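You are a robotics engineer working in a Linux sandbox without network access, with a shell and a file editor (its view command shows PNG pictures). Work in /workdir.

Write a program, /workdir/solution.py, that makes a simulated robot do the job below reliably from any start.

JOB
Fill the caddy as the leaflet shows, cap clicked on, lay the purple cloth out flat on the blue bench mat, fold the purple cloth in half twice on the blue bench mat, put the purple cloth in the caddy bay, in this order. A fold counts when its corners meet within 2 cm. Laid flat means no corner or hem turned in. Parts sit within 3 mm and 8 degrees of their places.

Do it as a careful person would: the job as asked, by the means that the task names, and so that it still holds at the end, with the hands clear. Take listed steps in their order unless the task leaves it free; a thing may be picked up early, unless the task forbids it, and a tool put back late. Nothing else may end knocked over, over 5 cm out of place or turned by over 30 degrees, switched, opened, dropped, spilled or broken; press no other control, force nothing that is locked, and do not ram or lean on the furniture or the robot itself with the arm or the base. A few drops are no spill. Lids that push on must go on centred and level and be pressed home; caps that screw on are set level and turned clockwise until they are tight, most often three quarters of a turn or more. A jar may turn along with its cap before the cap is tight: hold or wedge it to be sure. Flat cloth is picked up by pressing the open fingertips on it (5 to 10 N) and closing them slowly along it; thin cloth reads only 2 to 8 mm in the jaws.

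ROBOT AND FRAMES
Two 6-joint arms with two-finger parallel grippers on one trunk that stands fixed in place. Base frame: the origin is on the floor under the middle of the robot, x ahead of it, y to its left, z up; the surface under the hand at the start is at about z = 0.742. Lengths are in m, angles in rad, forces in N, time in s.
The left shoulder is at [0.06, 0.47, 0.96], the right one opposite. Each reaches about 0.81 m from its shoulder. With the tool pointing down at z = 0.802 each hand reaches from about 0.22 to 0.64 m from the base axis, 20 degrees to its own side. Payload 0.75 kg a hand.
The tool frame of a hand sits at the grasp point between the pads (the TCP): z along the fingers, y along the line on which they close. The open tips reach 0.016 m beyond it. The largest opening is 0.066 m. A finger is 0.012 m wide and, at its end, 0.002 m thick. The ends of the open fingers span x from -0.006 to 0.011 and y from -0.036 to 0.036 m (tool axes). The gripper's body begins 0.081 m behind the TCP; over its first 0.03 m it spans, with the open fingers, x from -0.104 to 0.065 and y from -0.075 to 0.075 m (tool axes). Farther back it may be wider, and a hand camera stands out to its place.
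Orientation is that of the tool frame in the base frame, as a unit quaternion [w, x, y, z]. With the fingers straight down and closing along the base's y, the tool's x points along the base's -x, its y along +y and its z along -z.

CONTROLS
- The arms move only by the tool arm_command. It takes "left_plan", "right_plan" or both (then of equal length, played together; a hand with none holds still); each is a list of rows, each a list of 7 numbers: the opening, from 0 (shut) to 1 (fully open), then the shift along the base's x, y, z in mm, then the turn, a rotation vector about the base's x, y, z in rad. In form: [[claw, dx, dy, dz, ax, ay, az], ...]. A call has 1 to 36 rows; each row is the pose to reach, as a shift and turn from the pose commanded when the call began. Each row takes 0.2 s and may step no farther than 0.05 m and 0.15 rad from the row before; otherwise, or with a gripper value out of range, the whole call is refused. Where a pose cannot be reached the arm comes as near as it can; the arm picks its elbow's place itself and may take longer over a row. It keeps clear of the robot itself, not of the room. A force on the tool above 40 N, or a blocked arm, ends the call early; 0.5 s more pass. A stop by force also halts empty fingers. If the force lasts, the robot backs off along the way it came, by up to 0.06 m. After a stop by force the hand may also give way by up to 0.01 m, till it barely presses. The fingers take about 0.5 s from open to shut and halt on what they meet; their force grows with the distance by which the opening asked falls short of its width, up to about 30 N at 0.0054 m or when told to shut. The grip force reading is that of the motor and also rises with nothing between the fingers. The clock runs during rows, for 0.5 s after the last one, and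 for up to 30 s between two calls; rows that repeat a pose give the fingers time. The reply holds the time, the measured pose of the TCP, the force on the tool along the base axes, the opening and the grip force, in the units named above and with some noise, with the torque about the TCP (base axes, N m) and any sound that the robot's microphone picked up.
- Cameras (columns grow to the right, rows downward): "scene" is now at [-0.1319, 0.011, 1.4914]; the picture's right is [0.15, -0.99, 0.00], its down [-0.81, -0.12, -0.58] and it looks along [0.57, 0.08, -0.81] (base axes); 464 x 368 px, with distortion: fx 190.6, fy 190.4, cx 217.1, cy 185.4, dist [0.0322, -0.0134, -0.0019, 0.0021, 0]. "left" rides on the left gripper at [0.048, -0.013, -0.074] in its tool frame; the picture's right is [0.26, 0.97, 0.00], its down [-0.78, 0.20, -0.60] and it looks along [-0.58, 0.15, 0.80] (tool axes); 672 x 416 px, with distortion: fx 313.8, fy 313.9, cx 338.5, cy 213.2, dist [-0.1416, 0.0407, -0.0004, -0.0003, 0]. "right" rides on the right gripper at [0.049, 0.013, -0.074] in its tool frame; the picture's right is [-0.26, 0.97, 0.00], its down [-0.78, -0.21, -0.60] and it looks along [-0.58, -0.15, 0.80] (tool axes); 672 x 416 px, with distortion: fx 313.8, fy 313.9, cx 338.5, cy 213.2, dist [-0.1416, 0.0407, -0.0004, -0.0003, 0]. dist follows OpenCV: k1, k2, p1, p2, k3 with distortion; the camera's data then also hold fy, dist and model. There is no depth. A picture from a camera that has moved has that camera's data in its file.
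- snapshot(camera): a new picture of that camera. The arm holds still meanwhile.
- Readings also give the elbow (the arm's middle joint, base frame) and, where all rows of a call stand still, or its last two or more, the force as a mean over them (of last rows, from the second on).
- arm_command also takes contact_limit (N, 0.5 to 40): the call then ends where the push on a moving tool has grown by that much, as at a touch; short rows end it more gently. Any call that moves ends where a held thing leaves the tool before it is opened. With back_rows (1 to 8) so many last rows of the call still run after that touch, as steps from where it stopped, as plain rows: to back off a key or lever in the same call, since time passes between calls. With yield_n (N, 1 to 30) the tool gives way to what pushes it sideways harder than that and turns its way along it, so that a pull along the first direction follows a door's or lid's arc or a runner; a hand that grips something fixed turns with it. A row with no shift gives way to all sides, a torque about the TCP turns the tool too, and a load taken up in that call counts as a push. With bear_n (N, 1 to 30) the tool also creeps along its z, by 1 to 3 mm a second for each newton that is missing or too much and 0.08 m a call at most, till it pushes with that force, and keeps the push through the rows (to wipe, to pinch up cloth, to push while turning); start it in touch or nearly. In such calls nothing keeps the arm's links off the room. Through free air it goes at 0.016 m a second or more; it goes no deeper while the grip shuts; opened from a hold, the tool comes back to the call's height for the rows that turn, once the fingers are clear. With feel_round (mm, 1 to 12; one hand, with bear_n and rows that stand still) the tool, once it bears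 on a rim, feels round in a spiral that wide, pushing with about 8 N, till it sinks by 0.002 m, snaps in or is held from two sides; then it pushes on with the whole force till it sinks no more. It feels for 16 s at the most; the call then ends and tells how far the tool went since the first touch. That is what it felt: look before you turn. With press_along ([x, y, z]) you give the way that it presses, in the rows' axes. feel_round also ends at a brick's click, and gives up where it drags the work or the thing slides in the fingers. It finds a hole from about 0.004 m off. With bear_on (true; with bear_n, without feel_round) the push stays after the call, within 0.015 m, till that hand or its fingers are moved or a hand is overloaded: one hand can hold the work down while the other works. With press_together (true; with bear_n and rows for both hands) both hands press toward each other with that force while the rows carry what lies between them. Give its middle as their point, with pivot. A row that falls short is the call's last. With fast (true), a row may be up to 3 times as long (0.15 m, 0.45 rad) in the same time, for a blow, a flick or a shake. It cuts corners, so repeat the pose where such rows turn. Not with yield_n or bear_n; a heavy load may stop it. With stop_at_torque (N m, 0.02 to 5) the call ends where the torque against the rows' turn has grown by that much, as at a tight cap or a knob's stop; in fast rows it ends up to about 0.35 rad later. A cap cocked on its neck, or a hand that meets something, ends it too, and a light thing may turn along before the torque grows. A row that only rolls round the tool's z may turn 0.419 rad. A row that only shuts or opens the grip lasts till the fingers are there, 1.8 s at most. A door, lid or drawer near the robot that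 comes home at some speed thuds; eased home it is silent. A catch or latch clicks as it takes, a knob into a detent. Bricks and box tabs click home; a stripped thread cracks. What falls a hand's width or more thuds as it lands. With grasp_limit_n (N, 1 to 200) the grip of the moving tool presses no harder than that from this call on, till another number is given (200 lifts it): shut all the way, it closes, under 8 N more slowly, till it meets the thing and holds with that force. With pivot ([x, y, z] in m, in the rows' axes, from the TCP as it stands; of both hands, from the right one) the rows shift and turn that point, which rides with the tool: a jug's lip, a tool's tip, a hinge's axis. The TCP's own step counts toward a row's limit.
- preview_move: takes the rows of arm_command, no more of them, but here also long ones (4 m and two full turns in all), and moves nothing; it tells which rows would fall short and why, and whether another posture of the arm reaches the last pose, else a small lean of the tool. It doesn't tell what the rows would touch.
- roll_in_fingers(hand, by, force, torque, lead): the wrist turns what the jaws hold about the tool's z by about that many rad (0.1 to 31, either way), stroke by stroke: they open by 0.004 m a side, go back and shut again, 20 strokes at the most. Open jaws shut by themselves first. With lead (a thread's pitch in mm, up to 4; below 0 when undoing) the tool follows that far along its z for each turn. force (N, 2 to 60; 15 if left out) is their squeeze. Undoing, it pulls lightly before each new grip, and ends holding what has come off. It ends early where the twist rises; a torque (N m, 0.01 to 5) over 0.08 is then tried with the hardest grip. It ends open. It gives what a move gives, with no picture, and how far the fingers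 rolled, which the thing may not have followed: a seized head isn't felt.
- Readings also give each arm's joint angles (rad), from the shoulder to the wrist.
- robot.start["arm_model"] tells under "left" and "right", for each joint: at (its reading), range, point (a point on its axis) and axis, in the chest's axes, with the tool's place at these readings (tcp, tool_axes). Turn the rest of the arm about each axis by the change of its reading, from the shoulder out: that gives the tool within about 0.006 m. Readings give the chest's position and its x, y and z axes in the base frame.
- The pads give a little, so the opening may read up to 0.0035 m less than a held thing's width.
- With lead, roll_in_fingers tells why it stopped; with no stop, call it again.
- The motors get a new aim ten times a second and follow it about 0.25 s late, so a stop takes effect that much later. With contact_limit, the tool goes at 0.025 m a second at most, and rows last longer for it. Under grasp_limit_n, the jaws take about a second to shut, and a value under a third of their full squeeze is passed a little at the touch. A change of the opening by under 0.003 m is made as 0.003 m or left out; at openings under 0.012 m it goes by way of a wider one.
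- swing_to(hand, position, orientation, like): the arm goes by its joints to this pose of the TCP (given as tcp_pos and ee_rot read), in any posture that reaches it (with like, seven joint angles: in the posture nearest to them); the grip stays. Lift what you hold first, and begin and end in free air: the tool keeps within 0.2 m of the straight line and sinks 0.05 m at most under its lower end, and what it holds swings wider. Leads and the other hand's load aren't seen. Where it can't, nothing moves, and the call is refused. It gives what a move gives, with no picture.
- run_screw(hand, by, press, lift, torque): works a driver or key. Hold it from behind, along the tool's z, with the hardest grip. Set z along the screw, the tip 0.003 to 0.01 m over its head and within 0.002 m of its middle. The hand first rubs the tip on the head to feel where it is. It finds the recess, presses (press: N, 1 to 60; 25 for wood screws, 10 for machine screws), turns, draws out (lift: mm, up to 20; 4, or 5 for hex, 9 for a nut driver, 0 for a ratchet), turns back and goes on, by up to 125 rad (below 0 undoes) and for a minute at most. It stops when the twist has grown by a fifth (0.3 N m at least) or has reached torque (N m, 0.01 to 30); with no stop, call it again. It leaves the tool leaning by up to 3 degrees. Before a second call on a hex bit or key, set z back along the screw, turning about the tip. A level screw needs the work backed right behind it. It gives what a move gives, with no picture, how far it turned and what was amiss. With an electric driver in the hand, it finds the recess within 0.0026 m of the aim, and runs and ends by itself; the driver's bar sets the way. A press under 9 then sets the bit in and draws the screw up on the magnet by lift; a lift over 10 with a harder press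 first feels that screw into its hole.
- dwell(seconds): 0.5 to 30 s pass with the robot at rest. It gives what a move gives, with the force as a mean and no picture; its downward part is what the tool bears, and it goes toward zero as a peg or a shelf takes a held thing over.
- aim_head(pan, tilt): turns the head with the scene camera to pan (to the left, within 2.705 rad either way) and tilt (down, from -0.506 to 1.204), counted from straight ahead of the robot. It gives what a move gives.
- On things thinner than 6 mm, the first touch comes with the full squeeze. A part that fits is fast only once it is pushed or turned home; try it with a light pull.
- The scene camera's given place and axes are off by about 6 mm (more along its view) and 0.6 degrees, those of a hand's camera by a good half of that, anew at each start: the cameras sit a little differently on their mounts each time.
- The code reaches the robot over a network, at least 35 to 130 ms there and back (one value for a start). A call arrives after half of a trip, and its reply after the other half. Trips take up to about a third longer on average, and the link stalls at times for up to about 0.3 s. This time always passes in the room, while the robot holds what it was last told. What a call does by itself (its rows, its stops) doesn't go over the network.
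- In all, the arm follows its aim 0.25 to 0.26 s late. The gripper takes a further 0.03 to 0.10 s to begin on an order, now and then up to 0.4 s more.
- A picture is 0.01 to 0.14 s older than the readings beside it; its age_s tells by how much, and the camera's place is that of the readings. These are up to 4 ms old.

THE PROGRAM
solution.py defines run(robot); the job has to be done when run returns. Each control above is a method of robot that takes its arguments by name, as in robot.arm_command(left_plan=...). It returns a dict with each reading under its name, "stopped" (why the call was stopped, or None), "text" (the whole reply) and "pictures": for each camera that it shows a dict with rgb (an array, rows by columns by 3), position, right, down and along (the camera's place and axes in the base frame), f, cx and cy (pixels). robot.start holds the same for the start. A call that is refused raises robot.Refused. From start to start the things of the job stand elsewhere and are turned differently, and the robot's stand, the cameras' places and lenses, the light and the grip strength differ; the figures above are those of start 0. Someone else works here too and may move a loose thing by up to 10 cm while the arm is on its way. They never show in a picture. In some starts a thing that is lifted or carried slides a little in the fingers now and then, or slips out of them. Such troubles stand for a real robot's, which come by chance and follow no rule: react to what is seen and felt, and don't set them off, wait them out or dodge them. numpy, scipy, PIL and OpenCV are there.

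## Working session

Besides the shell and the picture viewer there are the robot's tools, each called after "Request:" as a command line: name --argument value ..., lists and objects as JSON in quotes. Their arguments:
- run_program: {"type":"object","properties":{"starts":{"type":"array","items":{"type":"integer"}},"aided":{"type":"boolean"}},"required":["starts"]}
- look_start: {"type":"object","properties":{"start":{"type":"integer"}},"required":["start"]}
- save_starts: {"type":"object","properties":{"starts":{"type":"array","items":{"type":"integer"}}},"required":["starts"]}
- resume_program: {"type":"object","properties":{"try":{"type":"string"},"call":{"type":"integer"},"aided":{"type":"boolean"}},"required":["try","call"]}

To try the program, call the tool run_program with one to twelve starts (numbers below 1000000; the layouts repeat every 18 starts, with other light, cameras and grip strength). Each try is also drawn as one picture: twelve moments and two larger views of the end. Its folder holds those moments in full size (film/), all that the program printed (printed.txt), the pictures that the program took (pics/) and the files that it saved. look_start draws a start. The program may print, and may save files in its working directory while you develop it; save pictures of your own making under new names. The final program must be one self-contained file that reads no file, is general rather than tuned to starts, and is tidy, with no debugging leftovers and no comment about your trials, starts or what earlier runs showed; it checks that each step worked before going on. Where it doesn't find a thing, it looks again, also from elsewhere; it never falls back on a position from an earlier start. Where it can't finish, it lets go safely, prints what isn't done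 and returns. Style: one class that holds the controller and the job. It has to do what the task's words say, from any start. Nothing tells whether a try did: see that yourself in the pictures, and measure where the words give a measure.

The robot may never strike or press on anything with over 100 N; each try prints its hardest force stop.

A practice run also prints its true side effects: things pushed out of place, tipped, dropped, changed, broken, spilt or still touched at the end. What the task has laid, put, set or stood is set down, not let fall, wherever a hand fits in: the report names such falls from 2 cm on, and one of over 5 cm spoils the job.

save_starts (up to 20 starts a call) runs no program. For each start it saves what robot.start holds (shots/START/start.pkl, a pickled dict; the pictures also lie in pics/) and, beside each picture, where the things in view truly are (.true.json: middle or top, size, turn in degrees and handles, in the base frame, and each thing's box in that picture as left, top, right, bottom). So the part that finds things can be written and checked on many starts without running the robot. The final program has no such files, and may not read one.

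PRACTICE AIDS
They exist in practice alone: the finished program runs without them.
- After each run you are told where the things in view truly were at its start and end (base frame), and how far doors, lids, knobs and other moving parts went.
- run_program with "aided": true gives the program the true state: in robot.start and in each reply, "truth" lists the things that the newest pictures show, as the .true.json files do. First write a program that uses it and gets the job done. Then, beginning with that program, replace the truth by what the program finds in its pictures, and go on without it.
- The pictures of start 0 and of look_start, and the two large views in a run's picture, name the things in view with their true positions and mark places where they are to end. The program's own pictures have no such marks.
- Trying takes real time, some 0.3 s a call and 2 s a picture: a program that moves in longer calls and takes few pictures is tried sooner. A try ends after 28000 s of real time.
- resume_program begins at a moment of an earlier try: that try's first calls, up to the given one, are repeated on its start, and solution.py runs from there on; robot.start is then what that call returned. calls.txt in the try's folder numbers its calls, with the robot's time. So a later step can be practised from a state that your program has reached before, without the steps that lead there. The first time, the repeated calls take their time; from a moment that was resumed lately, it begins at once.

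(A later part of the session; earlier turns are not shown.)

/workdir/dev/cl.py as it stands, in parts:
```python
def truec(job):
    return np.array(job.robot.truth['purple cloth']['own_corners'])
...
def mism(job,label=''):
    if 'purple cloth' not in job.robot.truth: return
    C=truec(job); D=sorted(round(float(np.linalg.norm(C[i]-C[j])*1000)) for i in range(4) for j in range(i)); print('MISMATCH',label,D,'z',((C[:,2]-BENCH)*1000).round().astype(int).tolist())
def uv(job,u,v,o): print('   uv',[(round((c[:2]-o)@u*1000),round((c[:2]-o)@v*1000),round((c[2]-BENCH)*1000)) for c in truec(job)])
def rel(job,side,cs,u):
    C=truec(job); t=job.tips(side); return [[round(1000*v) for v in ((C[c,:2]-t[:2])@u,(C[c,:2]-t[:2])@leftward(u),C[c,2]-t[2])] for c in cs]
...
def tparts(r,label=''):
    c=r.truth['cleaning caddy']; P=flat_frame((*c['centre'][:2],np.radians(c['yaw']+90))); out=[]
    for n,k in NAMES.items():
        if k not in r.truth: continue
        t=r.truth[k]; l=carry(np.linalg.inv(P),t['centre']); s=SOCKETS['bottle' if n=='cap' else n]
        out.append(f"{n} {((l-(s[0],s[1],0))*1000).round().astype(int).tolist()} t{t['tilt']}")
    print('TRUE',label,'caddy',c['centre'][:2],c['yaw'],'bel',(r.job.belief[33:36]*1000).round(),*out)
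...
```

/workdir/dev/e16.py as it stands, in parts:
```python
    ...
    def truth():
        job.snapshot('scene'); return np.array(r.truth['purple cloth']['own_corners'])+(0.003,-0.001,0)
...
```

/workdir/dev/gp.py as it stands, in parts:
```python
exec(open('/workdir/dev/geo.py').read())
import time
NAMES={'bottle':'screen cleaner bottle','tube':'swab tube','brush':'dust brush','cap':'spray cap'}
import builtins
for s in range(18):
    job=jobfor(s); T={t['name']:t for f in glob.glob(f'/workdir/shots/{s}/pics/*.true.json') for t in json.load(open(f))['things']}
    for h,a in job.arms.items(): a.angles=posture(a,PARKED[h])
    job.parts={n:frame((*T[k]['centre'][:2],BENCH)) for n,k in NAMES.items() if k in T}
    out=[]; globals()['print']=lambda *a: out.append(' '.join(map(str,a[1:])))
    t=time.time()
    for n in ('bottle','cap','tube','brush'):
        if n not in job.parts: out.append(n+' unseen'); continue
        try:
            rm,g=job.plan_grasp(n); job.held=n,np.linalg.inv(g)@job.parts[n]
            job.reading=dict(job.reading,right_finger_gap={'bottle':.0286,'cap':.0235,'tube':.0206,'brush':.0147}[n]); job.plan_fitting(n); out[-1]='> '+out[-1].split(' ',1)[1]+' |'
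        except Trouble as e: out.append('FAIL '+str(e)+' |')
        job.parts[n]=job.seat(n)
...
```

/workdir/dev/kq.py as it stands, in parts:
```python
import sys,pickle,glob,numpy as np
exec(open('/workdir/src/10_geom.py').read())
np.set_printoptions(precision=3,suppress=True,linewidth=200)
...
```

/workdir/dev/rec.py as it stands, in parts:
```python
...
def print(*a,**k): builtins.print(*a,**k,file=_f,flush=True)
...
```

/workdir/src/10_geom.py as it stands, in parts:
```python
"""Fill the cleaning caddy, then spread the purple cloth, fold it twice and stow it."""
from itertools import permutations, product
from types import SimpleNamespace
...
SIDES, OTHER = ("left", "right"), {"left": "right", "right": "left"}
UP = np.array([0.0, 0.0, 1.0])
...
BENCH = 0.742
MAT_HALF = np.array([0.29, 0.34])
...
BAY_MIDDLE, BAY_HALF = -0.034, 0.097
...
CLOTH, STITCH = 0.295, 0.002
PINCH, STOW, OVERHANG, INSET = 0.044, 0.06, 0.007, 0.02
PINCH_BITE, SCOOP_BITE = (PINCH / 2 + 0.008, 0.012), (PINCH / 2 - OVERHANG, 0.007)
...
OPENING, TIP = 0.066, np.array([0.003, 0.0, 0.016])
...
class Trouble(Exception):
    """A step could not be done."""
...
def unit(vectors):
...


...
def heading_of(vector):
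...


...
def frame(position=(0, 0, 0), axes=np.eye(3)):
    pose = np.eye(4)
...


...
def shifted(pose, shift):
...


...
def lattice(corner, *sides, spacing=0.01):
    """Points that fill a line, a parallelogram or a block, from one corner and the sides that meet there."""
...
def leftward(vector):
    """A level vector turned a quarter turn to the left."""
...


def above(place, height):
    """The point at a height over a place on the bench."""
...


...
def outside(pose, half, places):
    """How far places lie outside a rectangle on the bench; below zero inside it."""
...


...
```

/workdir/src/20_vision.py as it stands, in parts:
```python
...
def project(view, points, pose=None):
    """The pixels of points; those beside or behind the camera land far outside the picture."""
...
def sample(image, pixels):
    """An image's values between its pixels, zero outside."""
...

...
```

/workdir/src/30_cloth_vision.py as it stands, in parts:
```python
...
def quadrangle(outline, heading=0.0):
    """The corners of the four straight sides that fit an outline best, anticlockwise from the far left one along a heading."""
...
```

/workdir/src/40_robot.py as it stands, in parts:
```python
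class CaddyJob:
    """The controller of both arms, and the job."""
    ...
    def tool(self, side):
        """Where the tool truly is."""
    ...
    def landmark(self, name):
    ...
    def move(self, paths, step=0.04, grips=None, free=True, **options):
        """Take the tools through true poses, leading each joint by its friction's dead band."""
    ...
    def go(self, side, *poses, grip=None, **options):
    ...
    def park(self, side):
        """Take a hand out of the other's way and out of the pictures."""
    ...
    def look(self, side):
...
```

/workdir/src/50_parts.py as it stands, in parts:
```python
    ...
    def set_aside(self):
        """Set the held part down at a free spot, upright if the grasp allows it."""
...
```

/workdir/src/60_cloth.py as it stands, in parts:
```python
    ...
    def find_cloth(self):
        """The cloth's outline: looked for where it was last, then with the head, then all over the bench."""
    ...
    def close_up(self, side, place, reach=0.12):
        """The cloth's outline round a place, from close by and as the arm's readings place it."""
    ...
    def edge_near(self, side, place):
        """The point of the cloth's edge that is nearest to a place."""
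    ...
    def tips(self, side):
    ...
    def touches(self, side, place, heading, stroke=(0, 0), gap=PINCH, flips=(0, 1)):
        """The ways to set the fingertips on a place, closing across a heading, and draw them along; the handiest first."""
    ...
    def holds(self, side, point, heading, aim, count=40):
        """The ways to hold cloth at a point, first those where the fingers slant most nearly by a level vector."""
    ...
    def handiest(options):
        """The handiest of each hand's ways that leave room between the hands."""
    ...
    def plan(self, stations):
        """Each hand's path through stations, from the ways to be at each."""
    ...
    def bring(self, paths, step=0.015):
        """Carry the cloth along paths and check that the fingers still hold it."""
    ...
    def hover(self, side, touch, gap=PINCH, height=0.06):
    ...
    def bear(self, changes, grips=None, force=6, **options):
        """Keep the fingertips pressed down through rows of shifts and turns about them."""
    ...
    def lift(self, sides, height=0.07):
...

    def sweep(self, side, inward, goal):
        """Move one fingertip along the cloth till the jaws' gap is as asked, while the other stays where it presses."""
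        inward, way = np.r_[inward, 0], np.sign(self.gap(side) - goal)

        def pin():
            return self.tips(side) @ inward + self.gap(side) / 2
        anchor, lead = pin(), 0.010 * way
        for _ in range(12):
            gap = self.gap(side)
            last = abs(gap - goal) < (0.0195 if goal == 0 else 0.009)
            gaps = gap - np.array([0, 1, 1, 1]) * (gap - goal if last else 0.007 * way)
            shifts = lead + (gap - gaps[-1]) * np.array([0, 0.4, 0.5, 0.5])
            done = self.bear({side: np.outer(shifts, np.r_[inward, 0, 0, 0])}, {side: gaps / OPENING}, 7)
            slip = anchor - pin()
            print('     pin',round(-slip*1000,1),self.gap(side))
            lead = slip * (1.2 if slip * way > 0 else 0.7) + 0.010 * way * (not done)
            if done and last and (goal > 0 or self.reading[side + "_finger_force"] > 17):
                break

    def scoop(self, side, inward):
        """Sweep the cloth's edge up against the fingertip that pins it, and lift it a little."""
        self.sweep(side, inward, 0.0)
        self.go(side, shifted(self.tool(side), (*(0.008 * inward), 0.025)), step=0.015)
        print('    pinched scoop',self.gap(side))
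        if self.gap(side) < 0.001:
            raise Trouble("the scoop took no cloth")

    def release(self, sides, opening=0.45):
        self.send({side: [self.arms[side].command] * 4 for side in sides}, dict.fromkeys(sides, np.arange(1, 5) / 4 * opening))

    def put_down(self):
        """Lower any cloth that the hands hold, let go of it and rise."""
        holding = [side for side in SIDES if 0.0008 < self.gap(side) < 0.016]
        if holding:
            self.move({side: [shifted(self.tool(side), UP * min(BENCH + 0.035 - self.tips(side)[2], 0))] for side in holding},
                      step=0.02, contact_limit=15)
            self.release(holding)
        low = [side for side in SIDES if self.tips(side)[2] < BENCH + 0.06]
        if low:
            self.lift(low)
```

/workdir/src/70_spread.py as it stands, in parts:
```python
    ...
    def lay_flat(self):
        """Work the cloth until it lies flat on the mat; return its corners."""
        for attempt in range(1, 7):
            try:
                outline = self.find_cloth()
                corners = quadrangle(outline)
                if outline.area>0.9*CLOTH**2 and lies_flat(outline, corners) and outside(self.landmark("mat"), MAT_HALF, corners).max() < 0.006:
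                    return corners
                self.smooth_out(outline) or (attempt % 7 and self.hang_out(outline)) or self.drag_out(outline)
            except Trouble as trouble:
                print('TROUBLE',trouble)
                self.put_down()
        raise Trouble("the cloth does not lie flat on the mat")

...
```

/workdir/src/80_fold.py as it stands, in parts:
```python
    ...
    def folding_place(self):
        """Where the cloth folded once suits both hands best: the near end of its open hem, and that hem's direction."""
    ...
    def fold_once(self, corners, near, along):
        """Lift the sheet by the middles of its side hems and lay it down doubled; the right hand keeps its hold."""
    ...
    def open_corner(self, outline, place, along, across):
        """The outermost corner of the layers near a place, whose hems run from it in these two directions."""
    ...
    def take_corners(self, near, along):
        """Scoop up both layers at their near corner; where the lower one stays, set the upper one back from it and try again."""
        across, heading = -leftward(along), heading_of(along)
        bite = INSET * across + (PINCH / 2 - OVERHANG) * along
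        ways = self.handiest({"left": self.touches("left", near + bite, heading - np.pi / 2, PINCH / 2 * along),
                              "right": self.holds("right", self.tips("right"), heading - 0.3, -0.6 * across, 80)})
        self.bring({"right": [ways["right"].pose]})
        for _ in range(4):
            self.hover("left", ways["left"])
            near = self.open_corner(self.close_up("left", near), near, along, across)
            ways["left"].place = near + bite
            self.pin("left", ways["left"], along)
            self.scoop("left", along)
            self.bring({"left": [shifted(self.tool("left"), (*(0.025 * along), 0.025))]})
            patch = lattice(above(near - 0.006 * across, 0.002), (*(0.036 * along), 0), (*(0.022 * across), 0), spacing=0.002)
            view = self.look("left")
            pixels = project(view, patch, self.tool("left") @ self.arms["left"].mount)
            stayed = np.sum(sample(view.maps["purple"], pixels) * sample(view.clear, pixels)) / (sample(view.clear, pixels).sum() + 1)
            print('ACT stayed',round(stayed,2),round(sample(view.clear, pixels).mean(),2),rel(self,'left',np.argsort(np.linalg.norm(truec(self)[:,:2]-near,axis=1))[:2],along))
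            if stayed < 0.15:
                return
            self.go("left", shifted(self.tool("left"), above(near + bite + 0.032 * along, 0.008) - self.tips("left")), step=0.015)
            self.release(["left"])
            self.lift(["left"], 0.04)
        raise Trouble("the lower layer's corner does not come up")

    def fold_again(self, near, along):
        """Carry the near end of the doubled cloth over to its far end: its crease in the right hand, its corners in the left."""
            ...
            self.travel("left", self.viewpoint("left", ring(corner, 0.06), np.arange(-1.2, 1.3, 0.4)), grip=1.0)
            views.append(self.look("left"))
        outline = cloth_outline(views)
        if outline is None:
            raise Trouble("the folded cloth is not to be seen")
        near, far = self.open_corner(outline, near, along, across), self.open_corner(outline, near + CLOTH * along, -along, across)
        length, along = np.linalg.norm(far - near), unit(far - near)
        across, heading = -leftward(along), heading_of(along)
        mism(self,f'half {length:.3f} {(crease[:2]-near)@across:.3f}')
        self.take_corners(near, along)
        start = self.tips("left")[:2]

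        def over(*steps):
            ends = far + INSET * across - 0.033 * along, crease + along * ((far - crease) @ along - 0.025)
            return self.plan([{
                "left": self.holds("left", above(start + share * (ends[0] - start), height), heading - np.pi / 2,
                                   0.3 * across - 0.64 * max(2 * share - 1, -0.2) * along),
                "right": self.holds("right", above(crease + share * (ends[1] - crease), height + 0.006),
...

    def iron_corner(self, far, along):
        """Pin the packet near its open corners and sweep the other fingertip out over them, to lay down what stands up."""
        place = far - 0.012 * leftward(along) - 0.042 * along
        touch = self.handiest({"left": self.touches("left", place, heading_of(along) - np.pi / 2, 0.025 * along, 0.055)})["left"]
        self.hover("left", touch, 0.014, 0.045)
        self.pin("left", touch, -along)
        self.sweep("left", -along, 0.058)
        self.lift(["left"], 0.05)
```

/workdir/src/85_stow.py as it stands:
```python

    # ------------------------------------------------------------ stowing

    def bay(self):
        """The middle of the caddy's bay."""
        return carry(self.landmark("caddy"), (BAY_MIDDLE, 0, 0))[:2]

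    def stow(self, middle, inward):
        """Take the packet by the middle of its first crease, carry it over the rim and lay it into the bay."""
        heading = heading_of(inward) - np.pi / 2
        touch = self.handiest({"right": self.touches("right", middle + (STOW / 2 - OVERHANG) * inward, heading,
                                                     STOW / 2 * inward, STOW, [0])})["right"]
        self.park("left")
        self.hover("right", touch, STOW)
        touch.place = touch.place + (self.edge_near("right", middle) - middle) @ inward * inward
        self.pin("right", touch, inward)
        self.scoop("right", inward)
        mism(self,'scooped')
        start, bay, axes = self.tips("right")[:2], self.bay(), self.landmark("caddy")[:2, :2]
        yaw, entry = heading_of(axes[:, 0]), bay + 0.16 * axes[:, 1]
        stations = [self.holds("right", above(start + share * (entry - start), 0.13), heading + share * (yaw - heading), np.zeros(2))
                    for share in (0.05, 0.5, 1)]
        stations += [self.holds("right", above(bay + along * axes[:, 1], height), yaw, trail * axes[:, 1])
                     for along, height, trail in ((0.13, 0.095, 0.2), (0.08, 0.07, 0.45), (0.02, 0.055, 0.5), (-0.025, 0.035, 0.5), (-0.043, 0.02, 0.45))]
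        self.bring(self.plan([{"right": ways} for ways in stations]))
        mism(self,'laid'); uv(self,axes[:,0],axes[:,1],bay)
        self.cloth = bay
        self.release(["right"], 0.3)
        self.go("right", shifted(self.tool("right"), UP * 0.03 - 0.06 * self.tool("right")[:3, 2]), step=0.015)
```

View /workdir/pics/a.png

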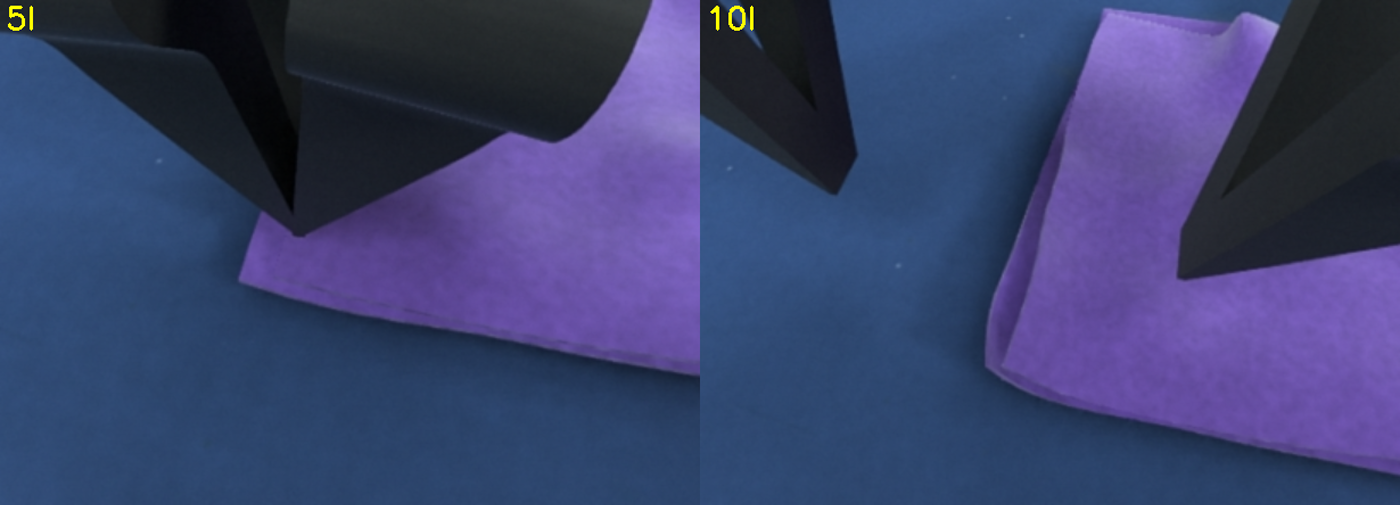

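```bash
cd /workdir && python3 - <<'EOF'
p='src/60_cloth.py'; s=open(p).read()
a=s.index('    def sweep(self'); b=s.index('    def release(self')
s=s[:a]+'''    def scoop(self, side, inward):
        """Sweep the cloth's edge up against the fingertip that pins it, and lift it a little."""
        inward = np.r_[inward, 0]

        def pin():
            return self.tips(side) @ inward + self.gap(side) / 2
        anchor, lead = pin(), 0.010
        for _ in range(12):
            gap = self.gap(side)
            gaps = gap - np.array([0, 1, 1, 1]) * (0.007 if gap > 0.0195 else gap)
            shifts = lead + (gap - gaps[-1]) * np.array([0, 0.4, 0.5, 0.5])
            done = self.bear({side: np.outer(shifts, np.r_[inward, 0, 0, 0])}, {side: gaps / OPENING}, 7)
            slip = anchor - pin()
            print('     pin',round(-slip*1000,1),self.gap(side))
            lead = slip * (1.2 if slip > 0 else 0.7) + 0.010 * (not done)
            if done and gaps[-1] == 0 and self.reading[side + "_finger_force"] > 17:
                break
        self.go(side, shifted(self.tool(side), UP * 0.025 + inward * 0.008), step=0.015)
        print('    pinched scoop',self.gap(side))
        if self.gap(side) < 0.001:
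            raise Trouble("the scoop took no cloth")

    def scoop_layers(self, side, touch, inward, patch, setback):
        """Scoop up all layers at an edge; if one stays on a patch of the mat, set the others down farther in and say False."""
        self.pin(side, touch, inward)
        self.scoop(side, inward)
        self.bring({side: [shifted(self.tool(side), (*(0.025 * inward), 0.025))]})
        view = self.look(side)
        pixels = project(view, patch, self.tool(side) @ self.arms[side].mount)
        shown = sample(view.clear, pixels)
        stayed = shown @ sample(view.maps["purple"], pixels) / (shown.sum() + 1)
        print('ACT stayed',round(stayed,2),round(shown.mean(),2),self.gap(side),rel(self,side,range(4),inward))
        if stayed > 0.15:
            self.go(side, shifted(self.tool(side), above(touch.place + setback * inward, 0.008) - self.tips(side)), step=0.015)
            self.release([side])
            self.lift([side], 0.04)
        return stayed <= 0.15

'''+s[b:]
open(p,'w').write(s)

p='src/80_fold.py'; s=open(p).read()
a=s.index('''            self.pin("left", ways["left"], along)'''); b=s.index('''        raise Trouble("the lower layer's corner''')
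s=s[:a]+'''            patch = lattice(above(near - 0.006 * across, 0.002), (*(0.036 * along), 0), (*(0.022 * across), 0), spacing=0.002)
            if self.scoop_layers("left", ways["left"], along, patch, 0.032):
                return
'''+s[b:]
s=s.replace('''        mism(self,f'half {length:.3f} {(crease[:2]-near)@across:.3f}')
''','''        mism(self,f'half {length:.3f} {(crease[:2]-near)@across:.3f} {outline.area/CLOTH**2:.2f}')
''')
a=s.index('    def iron_corner(')
s=s[:a]+'''    def press_corner(self, far, along):
        """Draw the shut fingers low over the packet's open corners, which lays down what the grip has bent up."""
        across = -leftward(along)

        def over(*steps):
            return self.plan([{"left": self.holds("left", above(far + 0.008 * across + beyond * along, height),
                                                  heading_of(along) - np.pi / 2, 0.1 * (across + along))} for beyond, height in steps])
        self.move(over((-0.035, 0.06)), 0.015, {"left": PINCH / OPENING})
        mism(self,'released'); uv(self,along,across,far)
        far = self.open_corner(self.close_up("left", far), far, -along, across)
        self.move(over((-0.042, 0.03)), 0.01, {"left": 0.0})
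        self.move(over((-0.038, 0.012), (-0.022, 0.011), (-0.008, 0.007)), 0.008)
        self.lift(["left"], 0.05)
        mism(self,'pressed'); uv(self,along,across,far)

    def find_packet(self, along):
        """The corners of the twice folded cloth, anticlockwise from its open one."""
        outline = self.find_cloth()
        corners = quadrangle(outline, heading_of(along))
        sides = np.linalg.norm(corners - np.roll(corners, 1, 0), axis=1)
        print('ACT packet',(sides*1000).round(),(cKDTree(outline.points).query(corners)[0]*1000).round())
        if np.abs(sides - CLOTH / 2 - 0.004).max() > 0.02 or outside(self.landmark("mat"), MAT_HALF, corners).max() > 0.015:
            raise Trouble("the cloth is not neatly folded")
        return corners
'''
open(p,'w').write(s)

open('src/85_stow.py','w').write('''
    # ------------------------------------------------------------ stowing

    def bay(self):
        """The frame of the middle of the caddy's bay."""
        return self.landmark("caddy") @ frame((BAY_MIDDLE, 0, 0))

    def take_packet(self, along):
        """Scoop up the packet at the middle of its first crease; returns the hand's heading."""
        for gap in (0.038, 0.046, 0.054):
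            corners = self.find_packet(along)
            along = unit(corners[3] - corners[2])
            middle, inward, heading = corners[2:].mean(0) - 0.008 * along, leftward(along), heading_of(along)
            touch = self.handiest({"right": self.touches("right", middle + (gap / 2 - OVERHANG) * inward, heading,
                                                         gap / 2 * inward, gap, [0])})["right"]
            self.park("left")
            self.hover("right", touch, gap)
            shift = (self.edge_near("right", middle) - middle) @ inward * inward
            touch.place = touch.place + shift
            patch = lattice(above(middle + shift - 0.01 * along, 0.002), (*(0.014 * inward), 0), (*(0.02 * along), 0), spacing=0.002)
            if self.scoop_layers("right", touch, inward, patch, 0.012):
                return heading
        raise Trouble("the packet does not come up whole")

    def stow(self, along):
        """Carry the packet over the rim, lay it into the bay and see that it lies within the walls."""
        heading, bay = self.take_packet(along), self.bay()
        start, middle, (ahead, aside) = self.tips("right")[:2], bay[:2, 3], bay[:2, :2].T
        yaw, entry = heading_of(ahead), middle + 0.16 * aside
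        stations = [self.holds("right", above(start + share * (entry - start), 0.13), heading + share * (yaw - heading), np.zeros(2))
                    for share in (0.05, 0.5, 1)]
        stations += [self.holds("right", above(middle + short * aside, height), yaw, trail * aside) for short, height, trail in
                     ((0.13, 0.095, 0.2), (0.08, 0.07, 0.45), (0.02, 0.055, 0.5), (-0.03, 0.035, 0.5), (-0.055, 0.02, 0.45))]
        self.cloth = middle
        self.bring(self.plan([{"right": ways} for ways in stations]))
        self.release(["right"], 0.3)
        self.go("right", shifted(self.tool("right"), UP * 0.03 - 0.06 * self.tool("right")[:3, 2]), step=0.015)
        outline = self.find_cloth()
        beyond = outside(self.bay(), (BAY_HALF, BAY_HALF), outline.points)
        mism(self,f'stowed {beyond.max():.3f} {outline.area/CLOTH**2:.2f}'); uv(self,ahead,aside,middle)
        if np.mean(beyond > 0.008) > 0.08 or outline.area < 0.2 * CLOTH ** 2:
            raise Trouble("the cloth does not lie folded in the bay")
''')
open('src/90_job.py','w').write('''
    # ------------------------------------------------------------ the job

    def put_cloth_away(self):
        """Lay the cloth flat, fold it twice and stow it; after a mishap, begin again with laying it flat."""
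        for _ in range(5):
            corners = self.lay_flat()
            print('DONE flat',(np.linalg.norm(truec(self)-np.roll(truec(self),1,0),axis=1)*1000).round(),((truec(self)[:,2]-BENCH)*1000).round(),self.robot.truth['purple cloth'].get('lies_open'))
            try:
                near, along = self.folding_place()
                self.fold_once(corners, near, along)
                far, along = self.fold_again(near, along)
                self.press_corner(far, along)
                return self.stow(along)
            except Trouble as trouble:
                print('TROUBLE',trouble)
                self.put_down()
        raise Trouble("the cloth could not be folded and stowed")

    def withdraw(self):
        """Set down whatever the hands hold and take them clear."""
        if self.held:
            self.set_aside()
        self.put_down()
        for side in SIDES:
            self.park(side)

    def work(self):
        """Do the steps in their order; where one fails, let go and tell what is not done."""
        steps = [("finding the things", self.survey)]
        steps += [(f"putting the {name} in its place", partial(self.fit_in, name)) for name in ("bottle", "cap", "tube", "brush")]
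        steps += [("finding the cloth", self.survey_left), ("laying flat, folding and stowing the cloth", self.put_cloth_away)]
        try:
            while steps:
                steps[0][1]()
                steps.pop(0)
        except (Trouble, self.robot.Refused) as trouble:
            print(f"Not done: {'; '.join(label for label, _ in steps)} ({trouble})")
        try:
            self.withdraw()
        except (Trouble, self.robot.Refused) as trouble:
            print(f"Not done: taking the hands clear ({trouble})")


def run(robot):
    CaddyJob(robot).work()
''')
p='src/10_geom.py'; s=open(p).read()
s=s.replace('from itertools import','from functools import partial\nfrom itertools import').replace('PINCH, STOW, OVERHANG, INSET = 0.044, 0.06, 0.007, 0.02','PINCH, OVERHANG, INSET = 0.044, 0.007, 0.02')
open(p,'w').write(s)
p='src/70_spread.py'; s=open(p).read()
s=s.replace('range(1, 7)','range(1, 16)')
open(p,'w').write(s)
EOF
cat > dev/e1.py <<'EOF'
def main(r):
    job=CaddyJob(r); r.job=job
    fit=job.fit_in
    def f(n): print('PART',n); fit(n); tparts(r,n)
    CaddyJob.fit_in=lambda s,n: f(n)
    job.work(); tparts(r,'end'); mism(job,'end')
EOF
cat > dev/fs.sh <<'EOF'
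#!/bin/sh
# fs.sh RUN : full summary
for f in /workdir/runs/$(printf %03d $1)_start*/log.txt; do echo "$(basename $(dirname $f)) t=$(grep -o ' t=[0-9]*' $f | tail -1 | cut -c4-) fit=$(grep -c '    fitting' $f) slip=$(grep -c SLIPPED $f) $(grep 'TRUE end' $f | sed 's/.*bottle/b/; s/, /,/g; s/tube/t/; s/brush/r/; s/cap/c/')"; grep -E '^(ACT (HANG|DRAG|SMOOTH|stayed|packet)|TROUBLE|MISMATCH|DONE|Not done)|Error' $f | sed -E 's/^ACT HANG (.).*/H\1/; s/^ACT DRAG.*/D/; s/^ACT SMOOTH.*/S/; s/^ACT stayed ([0-9.]+) ([0-9.]+).*/st\1\/\2/; s/^ACT packet/P/; s/^TROUBLE /T:/; s/^MISMATCH half (.*) \[([0-9]+), ([0-9]+),.*/half \1 \2,\3/; s/^MISMATCH ([a-z]+)(.*) \[.*, ([0-9]+)\] z (.*)/\1\2 \3 z\4/; s/^DONE //; s/\. +/ /g; s/\.\]/]/g; s/, /,/g' | grep -v '^end' | cut -c1-90 | tr '\n' '|'; echo; done
EOF
sh dev/mk.sh e1; timeout 300 python3 dev/gp.py | cut -c1-200 | head -18
```

```text
built
0 bottle 0.03 0.3 [ 0.39  0.19 -0.9 ] > 0.01 0.25 | cap 0.015 0.75 [ 0.43 -0.08 -0.9 ] > 0.014 0.0 | tube 0.017 0.0 [ 0.12  0.09 -0.99] > 0.012 0.5 | brush 0.03 0.0 [ 0.15  0.03 -0.99] > 0.011 -0.25 |
1 bottle 0.023 0.0 [ 0.15  0.04 -0.99] > 0.012 0.0 | cap 0.016 0.0 [ 0.15  0.01 -0.99] > 0.014 0.0 | tube 0.03 0.0 [ 0.14  0.04 -0.99] > 0.012 0.5 | brush 0.023 0.0 [ 0.15  0.01 -0.99] > 0.011 0.25 | 
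2 bottle 0.014 0.45 [ 0.21  0.2  -0.96] > 0.01 0.5 | cap 0.014 0.07 [ 0.14  0.04 -0.99] > 0.014 0.0 | tube 0.021 0.0 [ 0.15  0.01 -0.99] > 0.012 0.5 | brush 0.03 0.0 [ 0.15  0.   -0.99] > 0.011 0.25 |
3 bottle 0.03 0.0 [ 0.13  0.07 -0.99] > 0.012 0.0 | cap 0.015 0.15 [ 0.3   0.   -0.96] > 0.014 0.0 | tube 0.03 0.0 [ 0.11  0.1  -0.99] > 0.012 0.5 | brush 0.015 0.0 [ 0.15  0.01 -0.99] > 0.012 0.0 | 0
4 bottle 0.03 0.0 [ 0.15  0.01 -0.99] > 0.012 0.0 | cap 0.015 0.15 [ 0.29  0.07 -0.96] > 0.014 0.0 | tube 0.03 0.0 [ 0.11  0.1  -0.99] > 0.012 0.5 | brush 0.03 0.0 [ 0.14  0.04 -0.99] > 0.011 0.25 | 1
5 bottle 0.019 0.45 [ 0.1  -0.11 -0.99] > 0.012 0.0 | cap 0.016 0.0 [ 0.14  0.06 -0.99] > 0.014 0.0 | tube 0.019 0.0 [ 0.15 -0.02 -0.99] > 0.012 0.75 | brush 0.027 0.15 [ 0.3  -0.   -0.96] > 0.011 0.2
6 bottle 0.017 0.07 [ 0.13  0.08 -0.99] > 0.011 -0.25 | cap 0.016 0.07 [ 0.15  0.03 -0.99] > 0.014 0.0 | tube 0.014 0.0 [ 0.15  0.02 -0.99] > 0.012 0.75 | brush 0.03 0.0 [ 0.15 -0.   -0.99] > 0.011 0.
7 bottle 0.03 0.0 [ 0.12  0.09 -0.99] > 0.012 0.0 | cap 0.013 1.27 [ 0.  0. -1.] > 0.014 0.0 | tube 0.03 0.0 [ 0.15  0.   -0.99] > 0.012 0.5 | brush 0.03 0.0 [ 0.14  0.04 -0.99] > 0.011 0.25 | 2.7
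8 bottle 0.03 0.0 [ 0.15  0.02 -0.99] > 0.012 0.0 | cap 0.016 0.15 [ 0.1   0.11 -0.99] > 0.014 0.0 | tube 0.024 0.0 [ 0.14  0.05 -0.99] > 0.012 0.5 | brush 0.03 0.0 [ 0.15 -0.01 -0.99] > 0.011 -0.25 |
9 bottle 0.03 0.0 [ 0.14  0.04 -0.99] > 0.012 0.0 | cap 0.016 0.0 [ 0.12  0.09 -0.99] > 0.014 0.0 | tube 0.03 0.0 [ 0.1   0.11 -0.99] > 0.012 0.5 | brush 0.016 0.6 [ 0.03  0.15 -0.99] > 0.011 0.25 | 1
10 bottle 0.03 0.3 [ 0.43  0.03 -0.9 ] > 0.01 -0.25 | cap 0.002 0.68 [ 0.55 -0.12 -0.83] > 0.014 0.0 | tube 0.03 0.15 [ 0.25  0.16 -0.96] > 0.013 0.25 | brush 0.019 0.07 [ 0.14  0.06 -0.99] > 0.012 0.
11 bottle 0.014 0.67 [ 0.19  0.39 -0.9 ] > 0.01 0.25 | cap 0.016 0.0 [ 0.15  0.02 -0.99] > 0.014 0.0 | tube 0.017 0.45 [ 0.15  0.26 -0.96] > 0.013 0.25 | brush 0.03 0.0 [ 0.15  0.03 -0.99] > 0.011 -0.
12 bottle 0.025 0.0 [ 0.11  0.1  -0.99] > 0.012 0.0 | cap 0.016 0.0 [ 0.15  0.03 -0.99] > 0.014 0.0 | tube 0.023 0.0 [ 0.11  0.1  -0.99] > 0.013 0.25 | brush 0.025 0.08 [ 0.15  0.02 -0.99] > 0.011 -0.
13 bottle 0.017 0.0 [ 0.15  0.02 -0.99] > 0.011 -0.25 | cap unseen tube 0.03 0.0 [ 0.13  0.08 -0.99] > 0.012 0.5 | brush 0.03 0.0 [ 0.15 -0.01 -0.99] > 0.011 0.25 | 0.7
14 bottle 0.03 0.0 [ 0.15  0.   -0.99] > 0.012 0.0 | cap 0.016 0.0 [ 0.14  0.05 -0.99] > 0.014 0.0 | tube 0.03 0.0 [ 0.11  0.1  -0.99] > 0.012 0.5 | brush 0.03 0.0 [ 0.14  0.04 -0.99] > 0.011 0.25 | 0
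15 bottle 0.03 0.0 [ 0.11  0.11 -0.99] > 0.012 0.0 | cap 0.015 0.75 [ 0.68 -0.07 -0.73] > 0.013 0.25 | tube 0.03 0.0 [ 0.15  0.01 -0.99] > 0.012 0.5 | brush 0.027 0.0 [ 0.14  0.04 -0.99] > 0.011 0.25 
16 bottle 0.03 0.0 [ 0.12  0.09 -0.99] > 0.012 0.0 | cap 0.009 1.5 [ 0.23 -0.18 -0.96] > 0.011 1.0 | tube 0.01 0.52 [ 0.51  0.23 -0.83] > 0.012 0.5 | brush 0.026 0.0 [ 0.14  0.04 -0.99] > 0.011 -0.25 
17 bottle 0.03 0.15 [ 0.25  0.15 -0.96] > 0.01 -0.5 | cap 0.014 0.45 [ 0.23  0.19 -0.96] > 0.014 0.0 | tube 0.03 0.0 [ 0.15  0.03 -0.99] > 0.012 0.5 | brush 0.03 0.0 [ 0.15  0.   -0.99] > 0.012 0.0 | 
```

Request:
run_program --starts '[200,201,202,203,204,205]' --aided true

```text
start 200: the program ran to its end; ended at 1078 s after 450 calls; force stops 0; side effects: none; picture: runs/099_start200/film.png
truly, at the start (base frame, m): screen cleaner bottle middle [0.666, -0.368, 0.791], turned 75.0 degrees; swab tube middle [0.611, -0.436, 0.784], turned -158.0 degrees; dust brush middle [0.513, -0.465, 0.793], turned -114.0 degrees; spray cap middle [0.558, -0.4, 0.756], turned -14.0 degrees; purple cloth middle [0.383, 0.35, 0.755], its own corners [[0.433, 0.406, 0.746], [0.349, 0.379, 0.741], [0.28, 0.267, 0.741], [0.486, 0.322, 0.741]], 26% lying open; blue bench mat top [0.455, -0.15, 0.742], turned -90.0 degrees; caddy bay top [0.301, -0.335, 0.746], turned -90.0 degrees; back cover middle [0.385, -0.755, 0.748], turned -95.0 degrees; phone frame middle [0.385, -0.855, 0.745], turned -86.0 degrees; main board middle [0.53, -0.755, 0.756], turned -90.0 degrees; board rest middle [0.53, -0.755, 0.747], turned -90.0 degrees; charging board middle [0.53, -0.845, 0.756], turned -90.0 degrees; slim battery middle [0.53, -0.665, 0.756], turned -90.0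 degrees; leaflet middle [0.657, -0.084, 0.875], turned -105.0 degrees
truly, at the end (base frame, m): screen cleaner bottle middle [0.436, -0.279, 0.795], turned 85.0 degrees; swab tube middle [0.437, -0.338, 0.788], turned -111.0 degrees; dust brush middle [0.438, -0.397, 0.797], turned -116.0 degrees; spray cap middle [0.436, -0.279, 0.834], turned 83.0 degrees; purple cloth middle [0.429, 0.008, 0.746], its own corners [[0.486, -0.137, 0.752], [0.505, 0.15, 0.744], [0.301, 0.159, 0.749], [0.305, -0.125, 0.751]], 79% lying open; blue bench mat top [0.455, -0.15, 0.742], turned -90.0 degrees; caddy bay top [0.302, -0.341, 0.746], turned -89.0 degrees; red scrap tray middle [0.38, 0.57, 0.754], turned -90.0 degrees; cleaning caddy middle [0.336, -0.34, 0.757], turned -89.0 degrees; back cover middle [0.385, -0.755, 0.748], turned -95.0 degrees; slim battery middle [0.53, -0.665, 0.756], turned -90.0 degrees; grey bumper middle [0.314, 0.795, 0.771], turned -90.0 degrees; phone bezel middle [0.38, 0.795, 0.77], turned -90.0 degrees; cracked display middle [0.38, 0.795, 0.768], turned -90.0 degrees; rugged phone body middle [0.38, 0.795, 0.763], turned -90.0 degrees; orange bumper middle [0.446, 0.795, 0.771], turned -90.0 degrees

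start 201: the program ran to its end; ended at 83 s after 40 calls; force stops 0; side effects: none; picture: runs/099_start201/film.png
truly, at the start (base frame, m): screen cleaner bottle middle [0.497, -0.221, 0.791], turned -124.0 degrees; swab tube middle [0.463, -0.109, 0.784], turned 174.0 degrees; dust brush middle [0.633, -0.418, 0.793], turned -111.0 degrees; spray cap middle [0.602, -0.463, 0.756], turned 102.0 degrees; purple cloth middle [0.394, 0.218, 0.756], its own corners [[0.4, 0.283, 0.741], [0.35, 0.211, 0.741], [0.391, 0.088, 0.75], [0.49, 0.283, 0.741]], 27% lying open; blue bench mat top [0.505, -0.2, 0.742], turned -90.0 degrees; caddy bay top [0.351, -0.385, 0.746], turned -90.0 degrees; cleaning caddy middle [0.385, -0.385, 0.757], turned -90.0 degrees; leaflet middle [0.741, -0.175, 0.875], turned -93.0 degrees
truly, at the end (base frame, m): screen cleaner bottle middle [0.497, -0.221, 0.791], turned -124.0 degrees; swab tube middle [0.463, -0.109, 0.784], turned 174.0 degrees; dust brush middle [0.633, -0.418, 0.793], turned -111.0 degrees; spray cap middle [0.602, -0.463, 0.756], turned 102.0 degrees; purple cloth middle [0.394, 0.218, 0.756], its own corners [[0.4, 0.283, 0.741], [0.35, 0.211, 0.741], [0.391, 0.088, 0.75], [0.49, 0.283, 0.741]], 27% lying open; blue bench mat top [0.505, -0.2, 0.742], turned -90.0 degrees; caddy bay top [0.351, -0.385, 0.746], turned -90.0 degrees; red scrap tray middle [0.43, 0.52, 0.754], turned -90.0 degrees; cleaning caddy middle [0.385, -0.385, 0.757], turned -90.0 degrees; grey bumper middle [0.364, 0.745, 0.771], turned -90.0 degrees; phone bezel middle [0.43, 0.745, 0.77], turned -90.0 degrees; cracked display middle [0.43, 0.745, 0.768], turned -90.0 degrees; rugged phone body middle [0.43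, 0.745, 0.763], turned -90.0 degrees; orange bumper middle [0.496, 0.745, 0.771], turned -90.0 degrees; back cover middle [0.435, -0.805, 0.748], turned -95.0 degrees; slim battery middle [0.58, -0.715, 0.756], turned -90.0 degrees

start 202: the program ran to its end; ended at 1462 s after 620 calls; force stops 0; side effects: none; picture: runs/099_start202/film.png
truly, at the start (base frame, m): screen cleaner bottle middle [0.631, -0.42, 0.791], turned -35.0 degrees; swab tube middle [0.455, -0.118, 0.784], turned 104.0 degrees; dust brush middle [0.559, -0.341, 0.793], turned -82.0 degrees; spray cap middle [0.516, -0.353, 0.756], turned -91.0 degrees; purple cloth middle [0.394, 0.265, 0.756], its own corners [[0.419, 0.337, 0.75], [0.363, 0.265, 0.741], [0.354, 0.151, 0.743], [0.487, 0.291, 0.741]], 23% lying open; blue bench mat top [0.455, -0.15, 0.742], turned -90.0 degrees; caddy bay top [0.301, -0.335, 0.746], turned -90.0 degrees; cleaning caddy middle [0.335, -0.335, 0.757], turned -90.0 degrees; leaflet middle [0.646, -0.018, 0.875], turned -89.0 degrees
truly, at the end (base frame, m): screen cleaner bottle middle [0.43, -0.279, 0.795], turned -13.0 degrees; swab tube middle [0.431, -0.338, 0.788], turned 111.0 degrees; dust brush middle [0.429, -0.397, 0.797], turned -100.0 degrees; spray cap middle [0.43, -0.279, 0.834], turned -78.0 degrees; purple cloth middle [0.389, 0.003, 0.745], its own corners [[0.517, 0.141, 0.768], [0.52, -0.139, 0.743], [0.247, -0.148, 0.743], [0.252, 0.139, 0.743]], 94% lying open; blue bench mat top [0.455, -0.15, 0.742], turned -90.0 degrees; caddy bay top [0.296, -0.337, 0.746], turned -91.0 degrees; red scrap tray middle [0.38, 0.57, 0.754], turned -90.0 degrees; cleaning caddy middle [0.33, -0.337, 0.757],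 turned -91.0 degrees; back cover middle [0.385, -0.755, 0.748], turned -95.0 degrees; slim battery middle [0.53, -0.665, 0.756], turned -90.0 degrees; grey bumper middle [0.314, 0.795, 0.771], turned -90.0 degrees; phone bezel middle [0.38, 0.795, 0.77], turned -90.0 degrees; cracked display middle [0.38, 0.795, 0.768], turned -90.0 degrees; rugged phone body middle [0.38, 0.795, 0.763], turned -90.0 degrees; orange bumper middle [0.446, 0.795, 0.771], turned -90.0 degrees

start 203: the program ran to its end; ended at 138 s after 68 calls; force stops 0; side effects: none; picture: runs/099_start203/film.png
truly, at the start (base frame, m): screen cleaner bottle middle [0.647, -0.424, 0.791], turned -117.0 degrees; swab tube middle [0.618, -0.549, 0.784], turned -84.0 degrees; dust brush middle [0.651, -0.476, 0.793], turned -113.0 degrees; spray cap middle [0.559, -0.263, 0.756], turned 166.0 degrees; purple cloth middle [0.451, 0.186, 0.754], its own corners [[0.46, 0.247, 0.744], [0.408, 0.181, 0.741], [0.442, 0.055, 0.743], [0.541, 0.257, 0.741]], 29% lying open; blue bench mat top [0.555, -0.25, 0.742], turned -90.0 degrees; caddy bay top [0.401, -0.435, 0.746], turned -90.0 degrees; back cover middle [0.485, -0.855, 0.748], turned -95.0 degrees; phone frame middle [0.485, -0.955, 0.745], turned -86.0 degrees
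truly, at the end (base frame, m): screen cleaner bottle middle [0.647, -0.424, 0.791], turned -117.0 degrees; swab tube middle [0.618, -0.549, 0.784], turned -84.0 degrees; dust brush middle [0.651, -0.476, 0.793], turned -113.0 degrees; spray cap middle [0.559, -0.263, 0.756], turned 166.0 degrees; purple cloth middle [0.451, 0.186, 0.754], its own corners [[0.46, 0.247, 0.744], [0.408, 0.181, 0.741], [0.442, 0.055, 0.743], [0.541, 0.257, 0.741]], 29% lying open; blue bench mat top [0.555, -0.25, 0.742], turned -90.0 degrees; caddy bay top [0.401, -0.435, 0.746], turned -90.0 degrees; red scrap tray middle [0.48, 0.47, 0.754], turned -90.0 degrees; cleaning caddy middle [0.435, -0.435, 0.757], turned -90.0 degrees; grey bumper middle [0.414, 0.695, 0.771], turned -90.0 degrees; phone bezel middle [0.48, 0.695, 0.77], turned -90.0 degrees; cracked display middle [0.48, 0.695, 0.768], turned -90.0 degrees; rugged phone body middle [0.48, 0.695, 0.763], turned -90.0 degrees

start 204: the program ran to its end; ended at 135 s after 68 calls; force stops 0; side effects: none; picture: runs/099_start204/film.png
truly, at the start (base frame, m): screen cleaner bottle middle [0.472, -0.297, 0.791], turned 28.0 degrees; swab tube middle [0.611, -0.378, 0.784], turned 118.0 degrees; dust brush middle [0.638, -0.473, 0.793], turned -91.0 degrees; spray cap middle [0.565, -0.447, 0.756], turned -152.0 degrees; purple cloth middle [0.426, 0.267, 0.757], its own corners [[0.435, 0.346, 0.747], [0.392, 0.273, 0.741], [0.416, 0.135, 0.741], [0.525, 0.319, 0.741]], 27% lying open; blue bench mat top [0.455, -0.25, 0.742], turned -90.0 degrees; caddy bay top [0.301, -0.435, 0.746], turned -90.0 degrees; leaflet middle [0.649, -0.087, 0.875], turned -100.0 degrees; back cover middle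 [0.385, -0.855, 0.748], turned -95.0 degrees; phone frame middle [0.385, -0.955, 0.745], turned -86.0 degrees; slim battery middle [0.53, -0.765, 0.756], turned -90.0 degrees; main board middle [0.53, -0.855, 0.756], turned -90.0 degrees; board rest middle [0.53, -0.855, 0.747], turned -90.0 degrees
truly, at the end (base frame, m): screen cleaner bottle middle [0.472, -0.297, 0.791], turned 28.0 degrees; swab tube middle [0.611, -0.378, 0.784], turned 118.0 degrees; dust brush middle [0.638, -0.473, 0.793], turned -91.0 degrees; spray cap middle [0.565, -0.447, 0.756], turned -152.0 degrees; purple cloth middle [0.426, 0.267, 0.757], its own corners [[0.435, 0.346, 0.747], [0.392, 0.273, 0.741], [0.416, 0.135, 0.741], [0.525, 0.319, 0.741]], 27% lying open; blue bench mat top [0.455, -0.25, 0.742], turned -90.0 degrees; caddy bay top [0.301, -0.435, 0.746], turned -90.0 degrees; red scrap tray middle [0.38, 0.47, 0.754], turned -90.0 degrees; cleaning caddy middle [0.335, -0.435, 0.757], turned -90.0 degrees; grey bumper middle [0.314, 0.695, 0.771], turned -90.0 degrees; phone bezel middle [0.38, 0.695, 0.77], turned -90.0 degrees; cracked display middle [0.38, 0.695, 0.768], turned -90.0 degrees; rugged phone body middle [0.38, 0.695, 0.763], turned -90.0 degrees; orange bumper middle [0.446, 0.695, 0.771], turned -90.0 degrees; slim battery middle [0.53, -0.765, 0.756], turned -90.0 degrees

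start 205: the program ran to its end; ended at 1011 s after 420 calls; force stops 1, the hardest at 41 N; side effects: none; picture: runs/099_start205/film.png
truly, at the start (base frame, m): screen cleaner bottle middle [0.524, -0.116, 0.791], turned -113.0 degrees; swab tube middle [0.557, -0.457, 0.784], turned -145.0 degrees; dust brush middle [0.55, -0.333, 0.793], turned -67.0 degrees; spray cap middle [0.564, -0.403, 0.756], turned 70.0 degrees; purple cloth middle [0.367, 0.273, 0.756], its own corners [[0.397, 0.337, 0.743], [0.324, 0.292, 0.741], [0.297, 0.167, 0.747], [0.485, 0.293, 0.741]], 29% lying open; blue bench mat top [0.455, -0.15, 0.742], turned -90.0 degrees; caddy bay top [0.301, -0.335, 0.746], turned -90.0 degrees; cleaning caddy middle [0.335, -0.335, 0.757], turned -90.0 degrees; leaflet middle [0.688, -0.062, 0.875], turned -93.0 degrees; slim battery middle [0.53, -0.665, 0.756], turned -90.0 degrees
truly, at the end (base frame, m): screen cleaner bottle middle [0.43, -0.278, 0.795], turned -123.0 degrees; swab tube middle [0.43, -0.337, 0.788], turned -99.0 degrees; dust brush middle [0.429, -0.398, 0.797], turned -57.0 degrees; spray cap middle [0.43, -0.278, 0.834], turned -140.0 degrees; purple cloth middle [0.465, -0.007, 0.747], its own corners [[0.506, 0.164, 0.757], [0.311, 0.07, 0.76], [0.414, -0.197, 0.743], [0.434, -0.069, 0.743]], 66% lying open; blue bench mat top [0.455, -0.15, 0.742], turned -90.0 degrees; caddy bay top [0.296, -0.336, 0.746], turned -91.0 degrees; red scrap tray middle [0.38, 0.57, 0.754], turned -90.0 degrees; cleaning caddy middle [0.33, -0.337, 0.757], turned -91.0 degrees; back cover middle [0.385, -0.755, 0.748], turned -95.0 degrees; slim battery middle [0.53, -0.665, 0.756], turned -90.0 degrees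; grey bumper middle [0.314, 0.795, 0.771], turned -90.0 degrees; phone bezel middle [0.38, 0.795, 0.77], turned -90.0 degrees; cracked display middle [0.38, 0.795, 0.768], turned -90.0 degrees; rugged phone body middle [0.38, 0.795, 0.763], turned -90.0 degrees; orange bumper middle [0.446, 0.795, 0.771], turned -90.0 degrees
```

```bash
cd /workdir; sh dev/fs.sh 99
```

```text
099_start200 t=1077 fit=4 slip=0 b [1,-1,53] t0 t [1,0,46] t0 r [1,1,55] t0 c [1,-1,92] t0
D|HF|HT|T:the scoop took no cloth|HF|HT|HT|D|HF|T:the cloth is not where it was|HF|HT|HF|T:the cloth was not carried all the way|HF|D|D|HF|Not done: laying flat,folding and stowing the cloth (the cloth does not lie flat on the ma|
099_start201 t=82 fit=0 slip=0 b [12,104,49] t0 t [-22,276,42] t0 r [148,27,51] t0 c [117,-138,14] t0
Not done: putting the bottle in its place; putting the cap in its place; putting the tube |
099_start202 t=1461 fit=4 slip=0 b [-1,0,53] t0 t [1,1,46] t0 r [0,2,55] t0 c [-1,0,92] t0
D|HF|HT|flat [291 293 294 292] [1 5 1 2] 0.99|half 0.302 0.137 0.48 [6,9,292,297,297,303] z 2,7|st0.0/0.44|released 21 z[2,12,17,1]|pressed 18 z[2,11,14,1]|P [160 152 152 153] [ 4 4 2 10]|st0.7/1.0|P [153 153 153 151] [4 4 3 7]|st0.99/1.0|P [150 152 155 148] [5 6 2 4]|st0.64/1.0|T:the packet does not come up whole|D|D|D|D|D|D|D|D|HF|D|HF|HF|HT|S|HT|Not done: laying flat,folding and stowing the cloth (the cloth does not lie flat on the ma|
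099_start203 t=137 fit=0 slip=0 b [112,-49,49] t0 t [83,-114,42] t0 r [116,19,51] t0 c [24,112,14] t0
Not done: putting the bottle in its place; putting the cap in its place; putting the tube |
099_start204 t=135 fit=0 slip=0 b [37,78,49] t0 t [176,57,42] t0 r [203,22,51] t0 c [130,-72,14] t0
Not done: putting the bottle in its place; putting the cap in its place; putting the tube |
099_start205 t=1011 fit=4 slip=0 b [-1,1,53] t0 t [0,2,46] t0 r [0,1,55] t0 c [-1,1,92] t0
D|HF|T:the pinch took no cloth|HF|T:the cloth was not carried all the way|HF|T:the left arm was stopped on its way|T:the left arm was stopped on its way|D|D|HF|HF|HT|HF|T:the pinch took no cloth|HT|HT|D|HF|Not done: laying flat,folding and stowing the cloth (the cloth does not lie flat on the ma|
```

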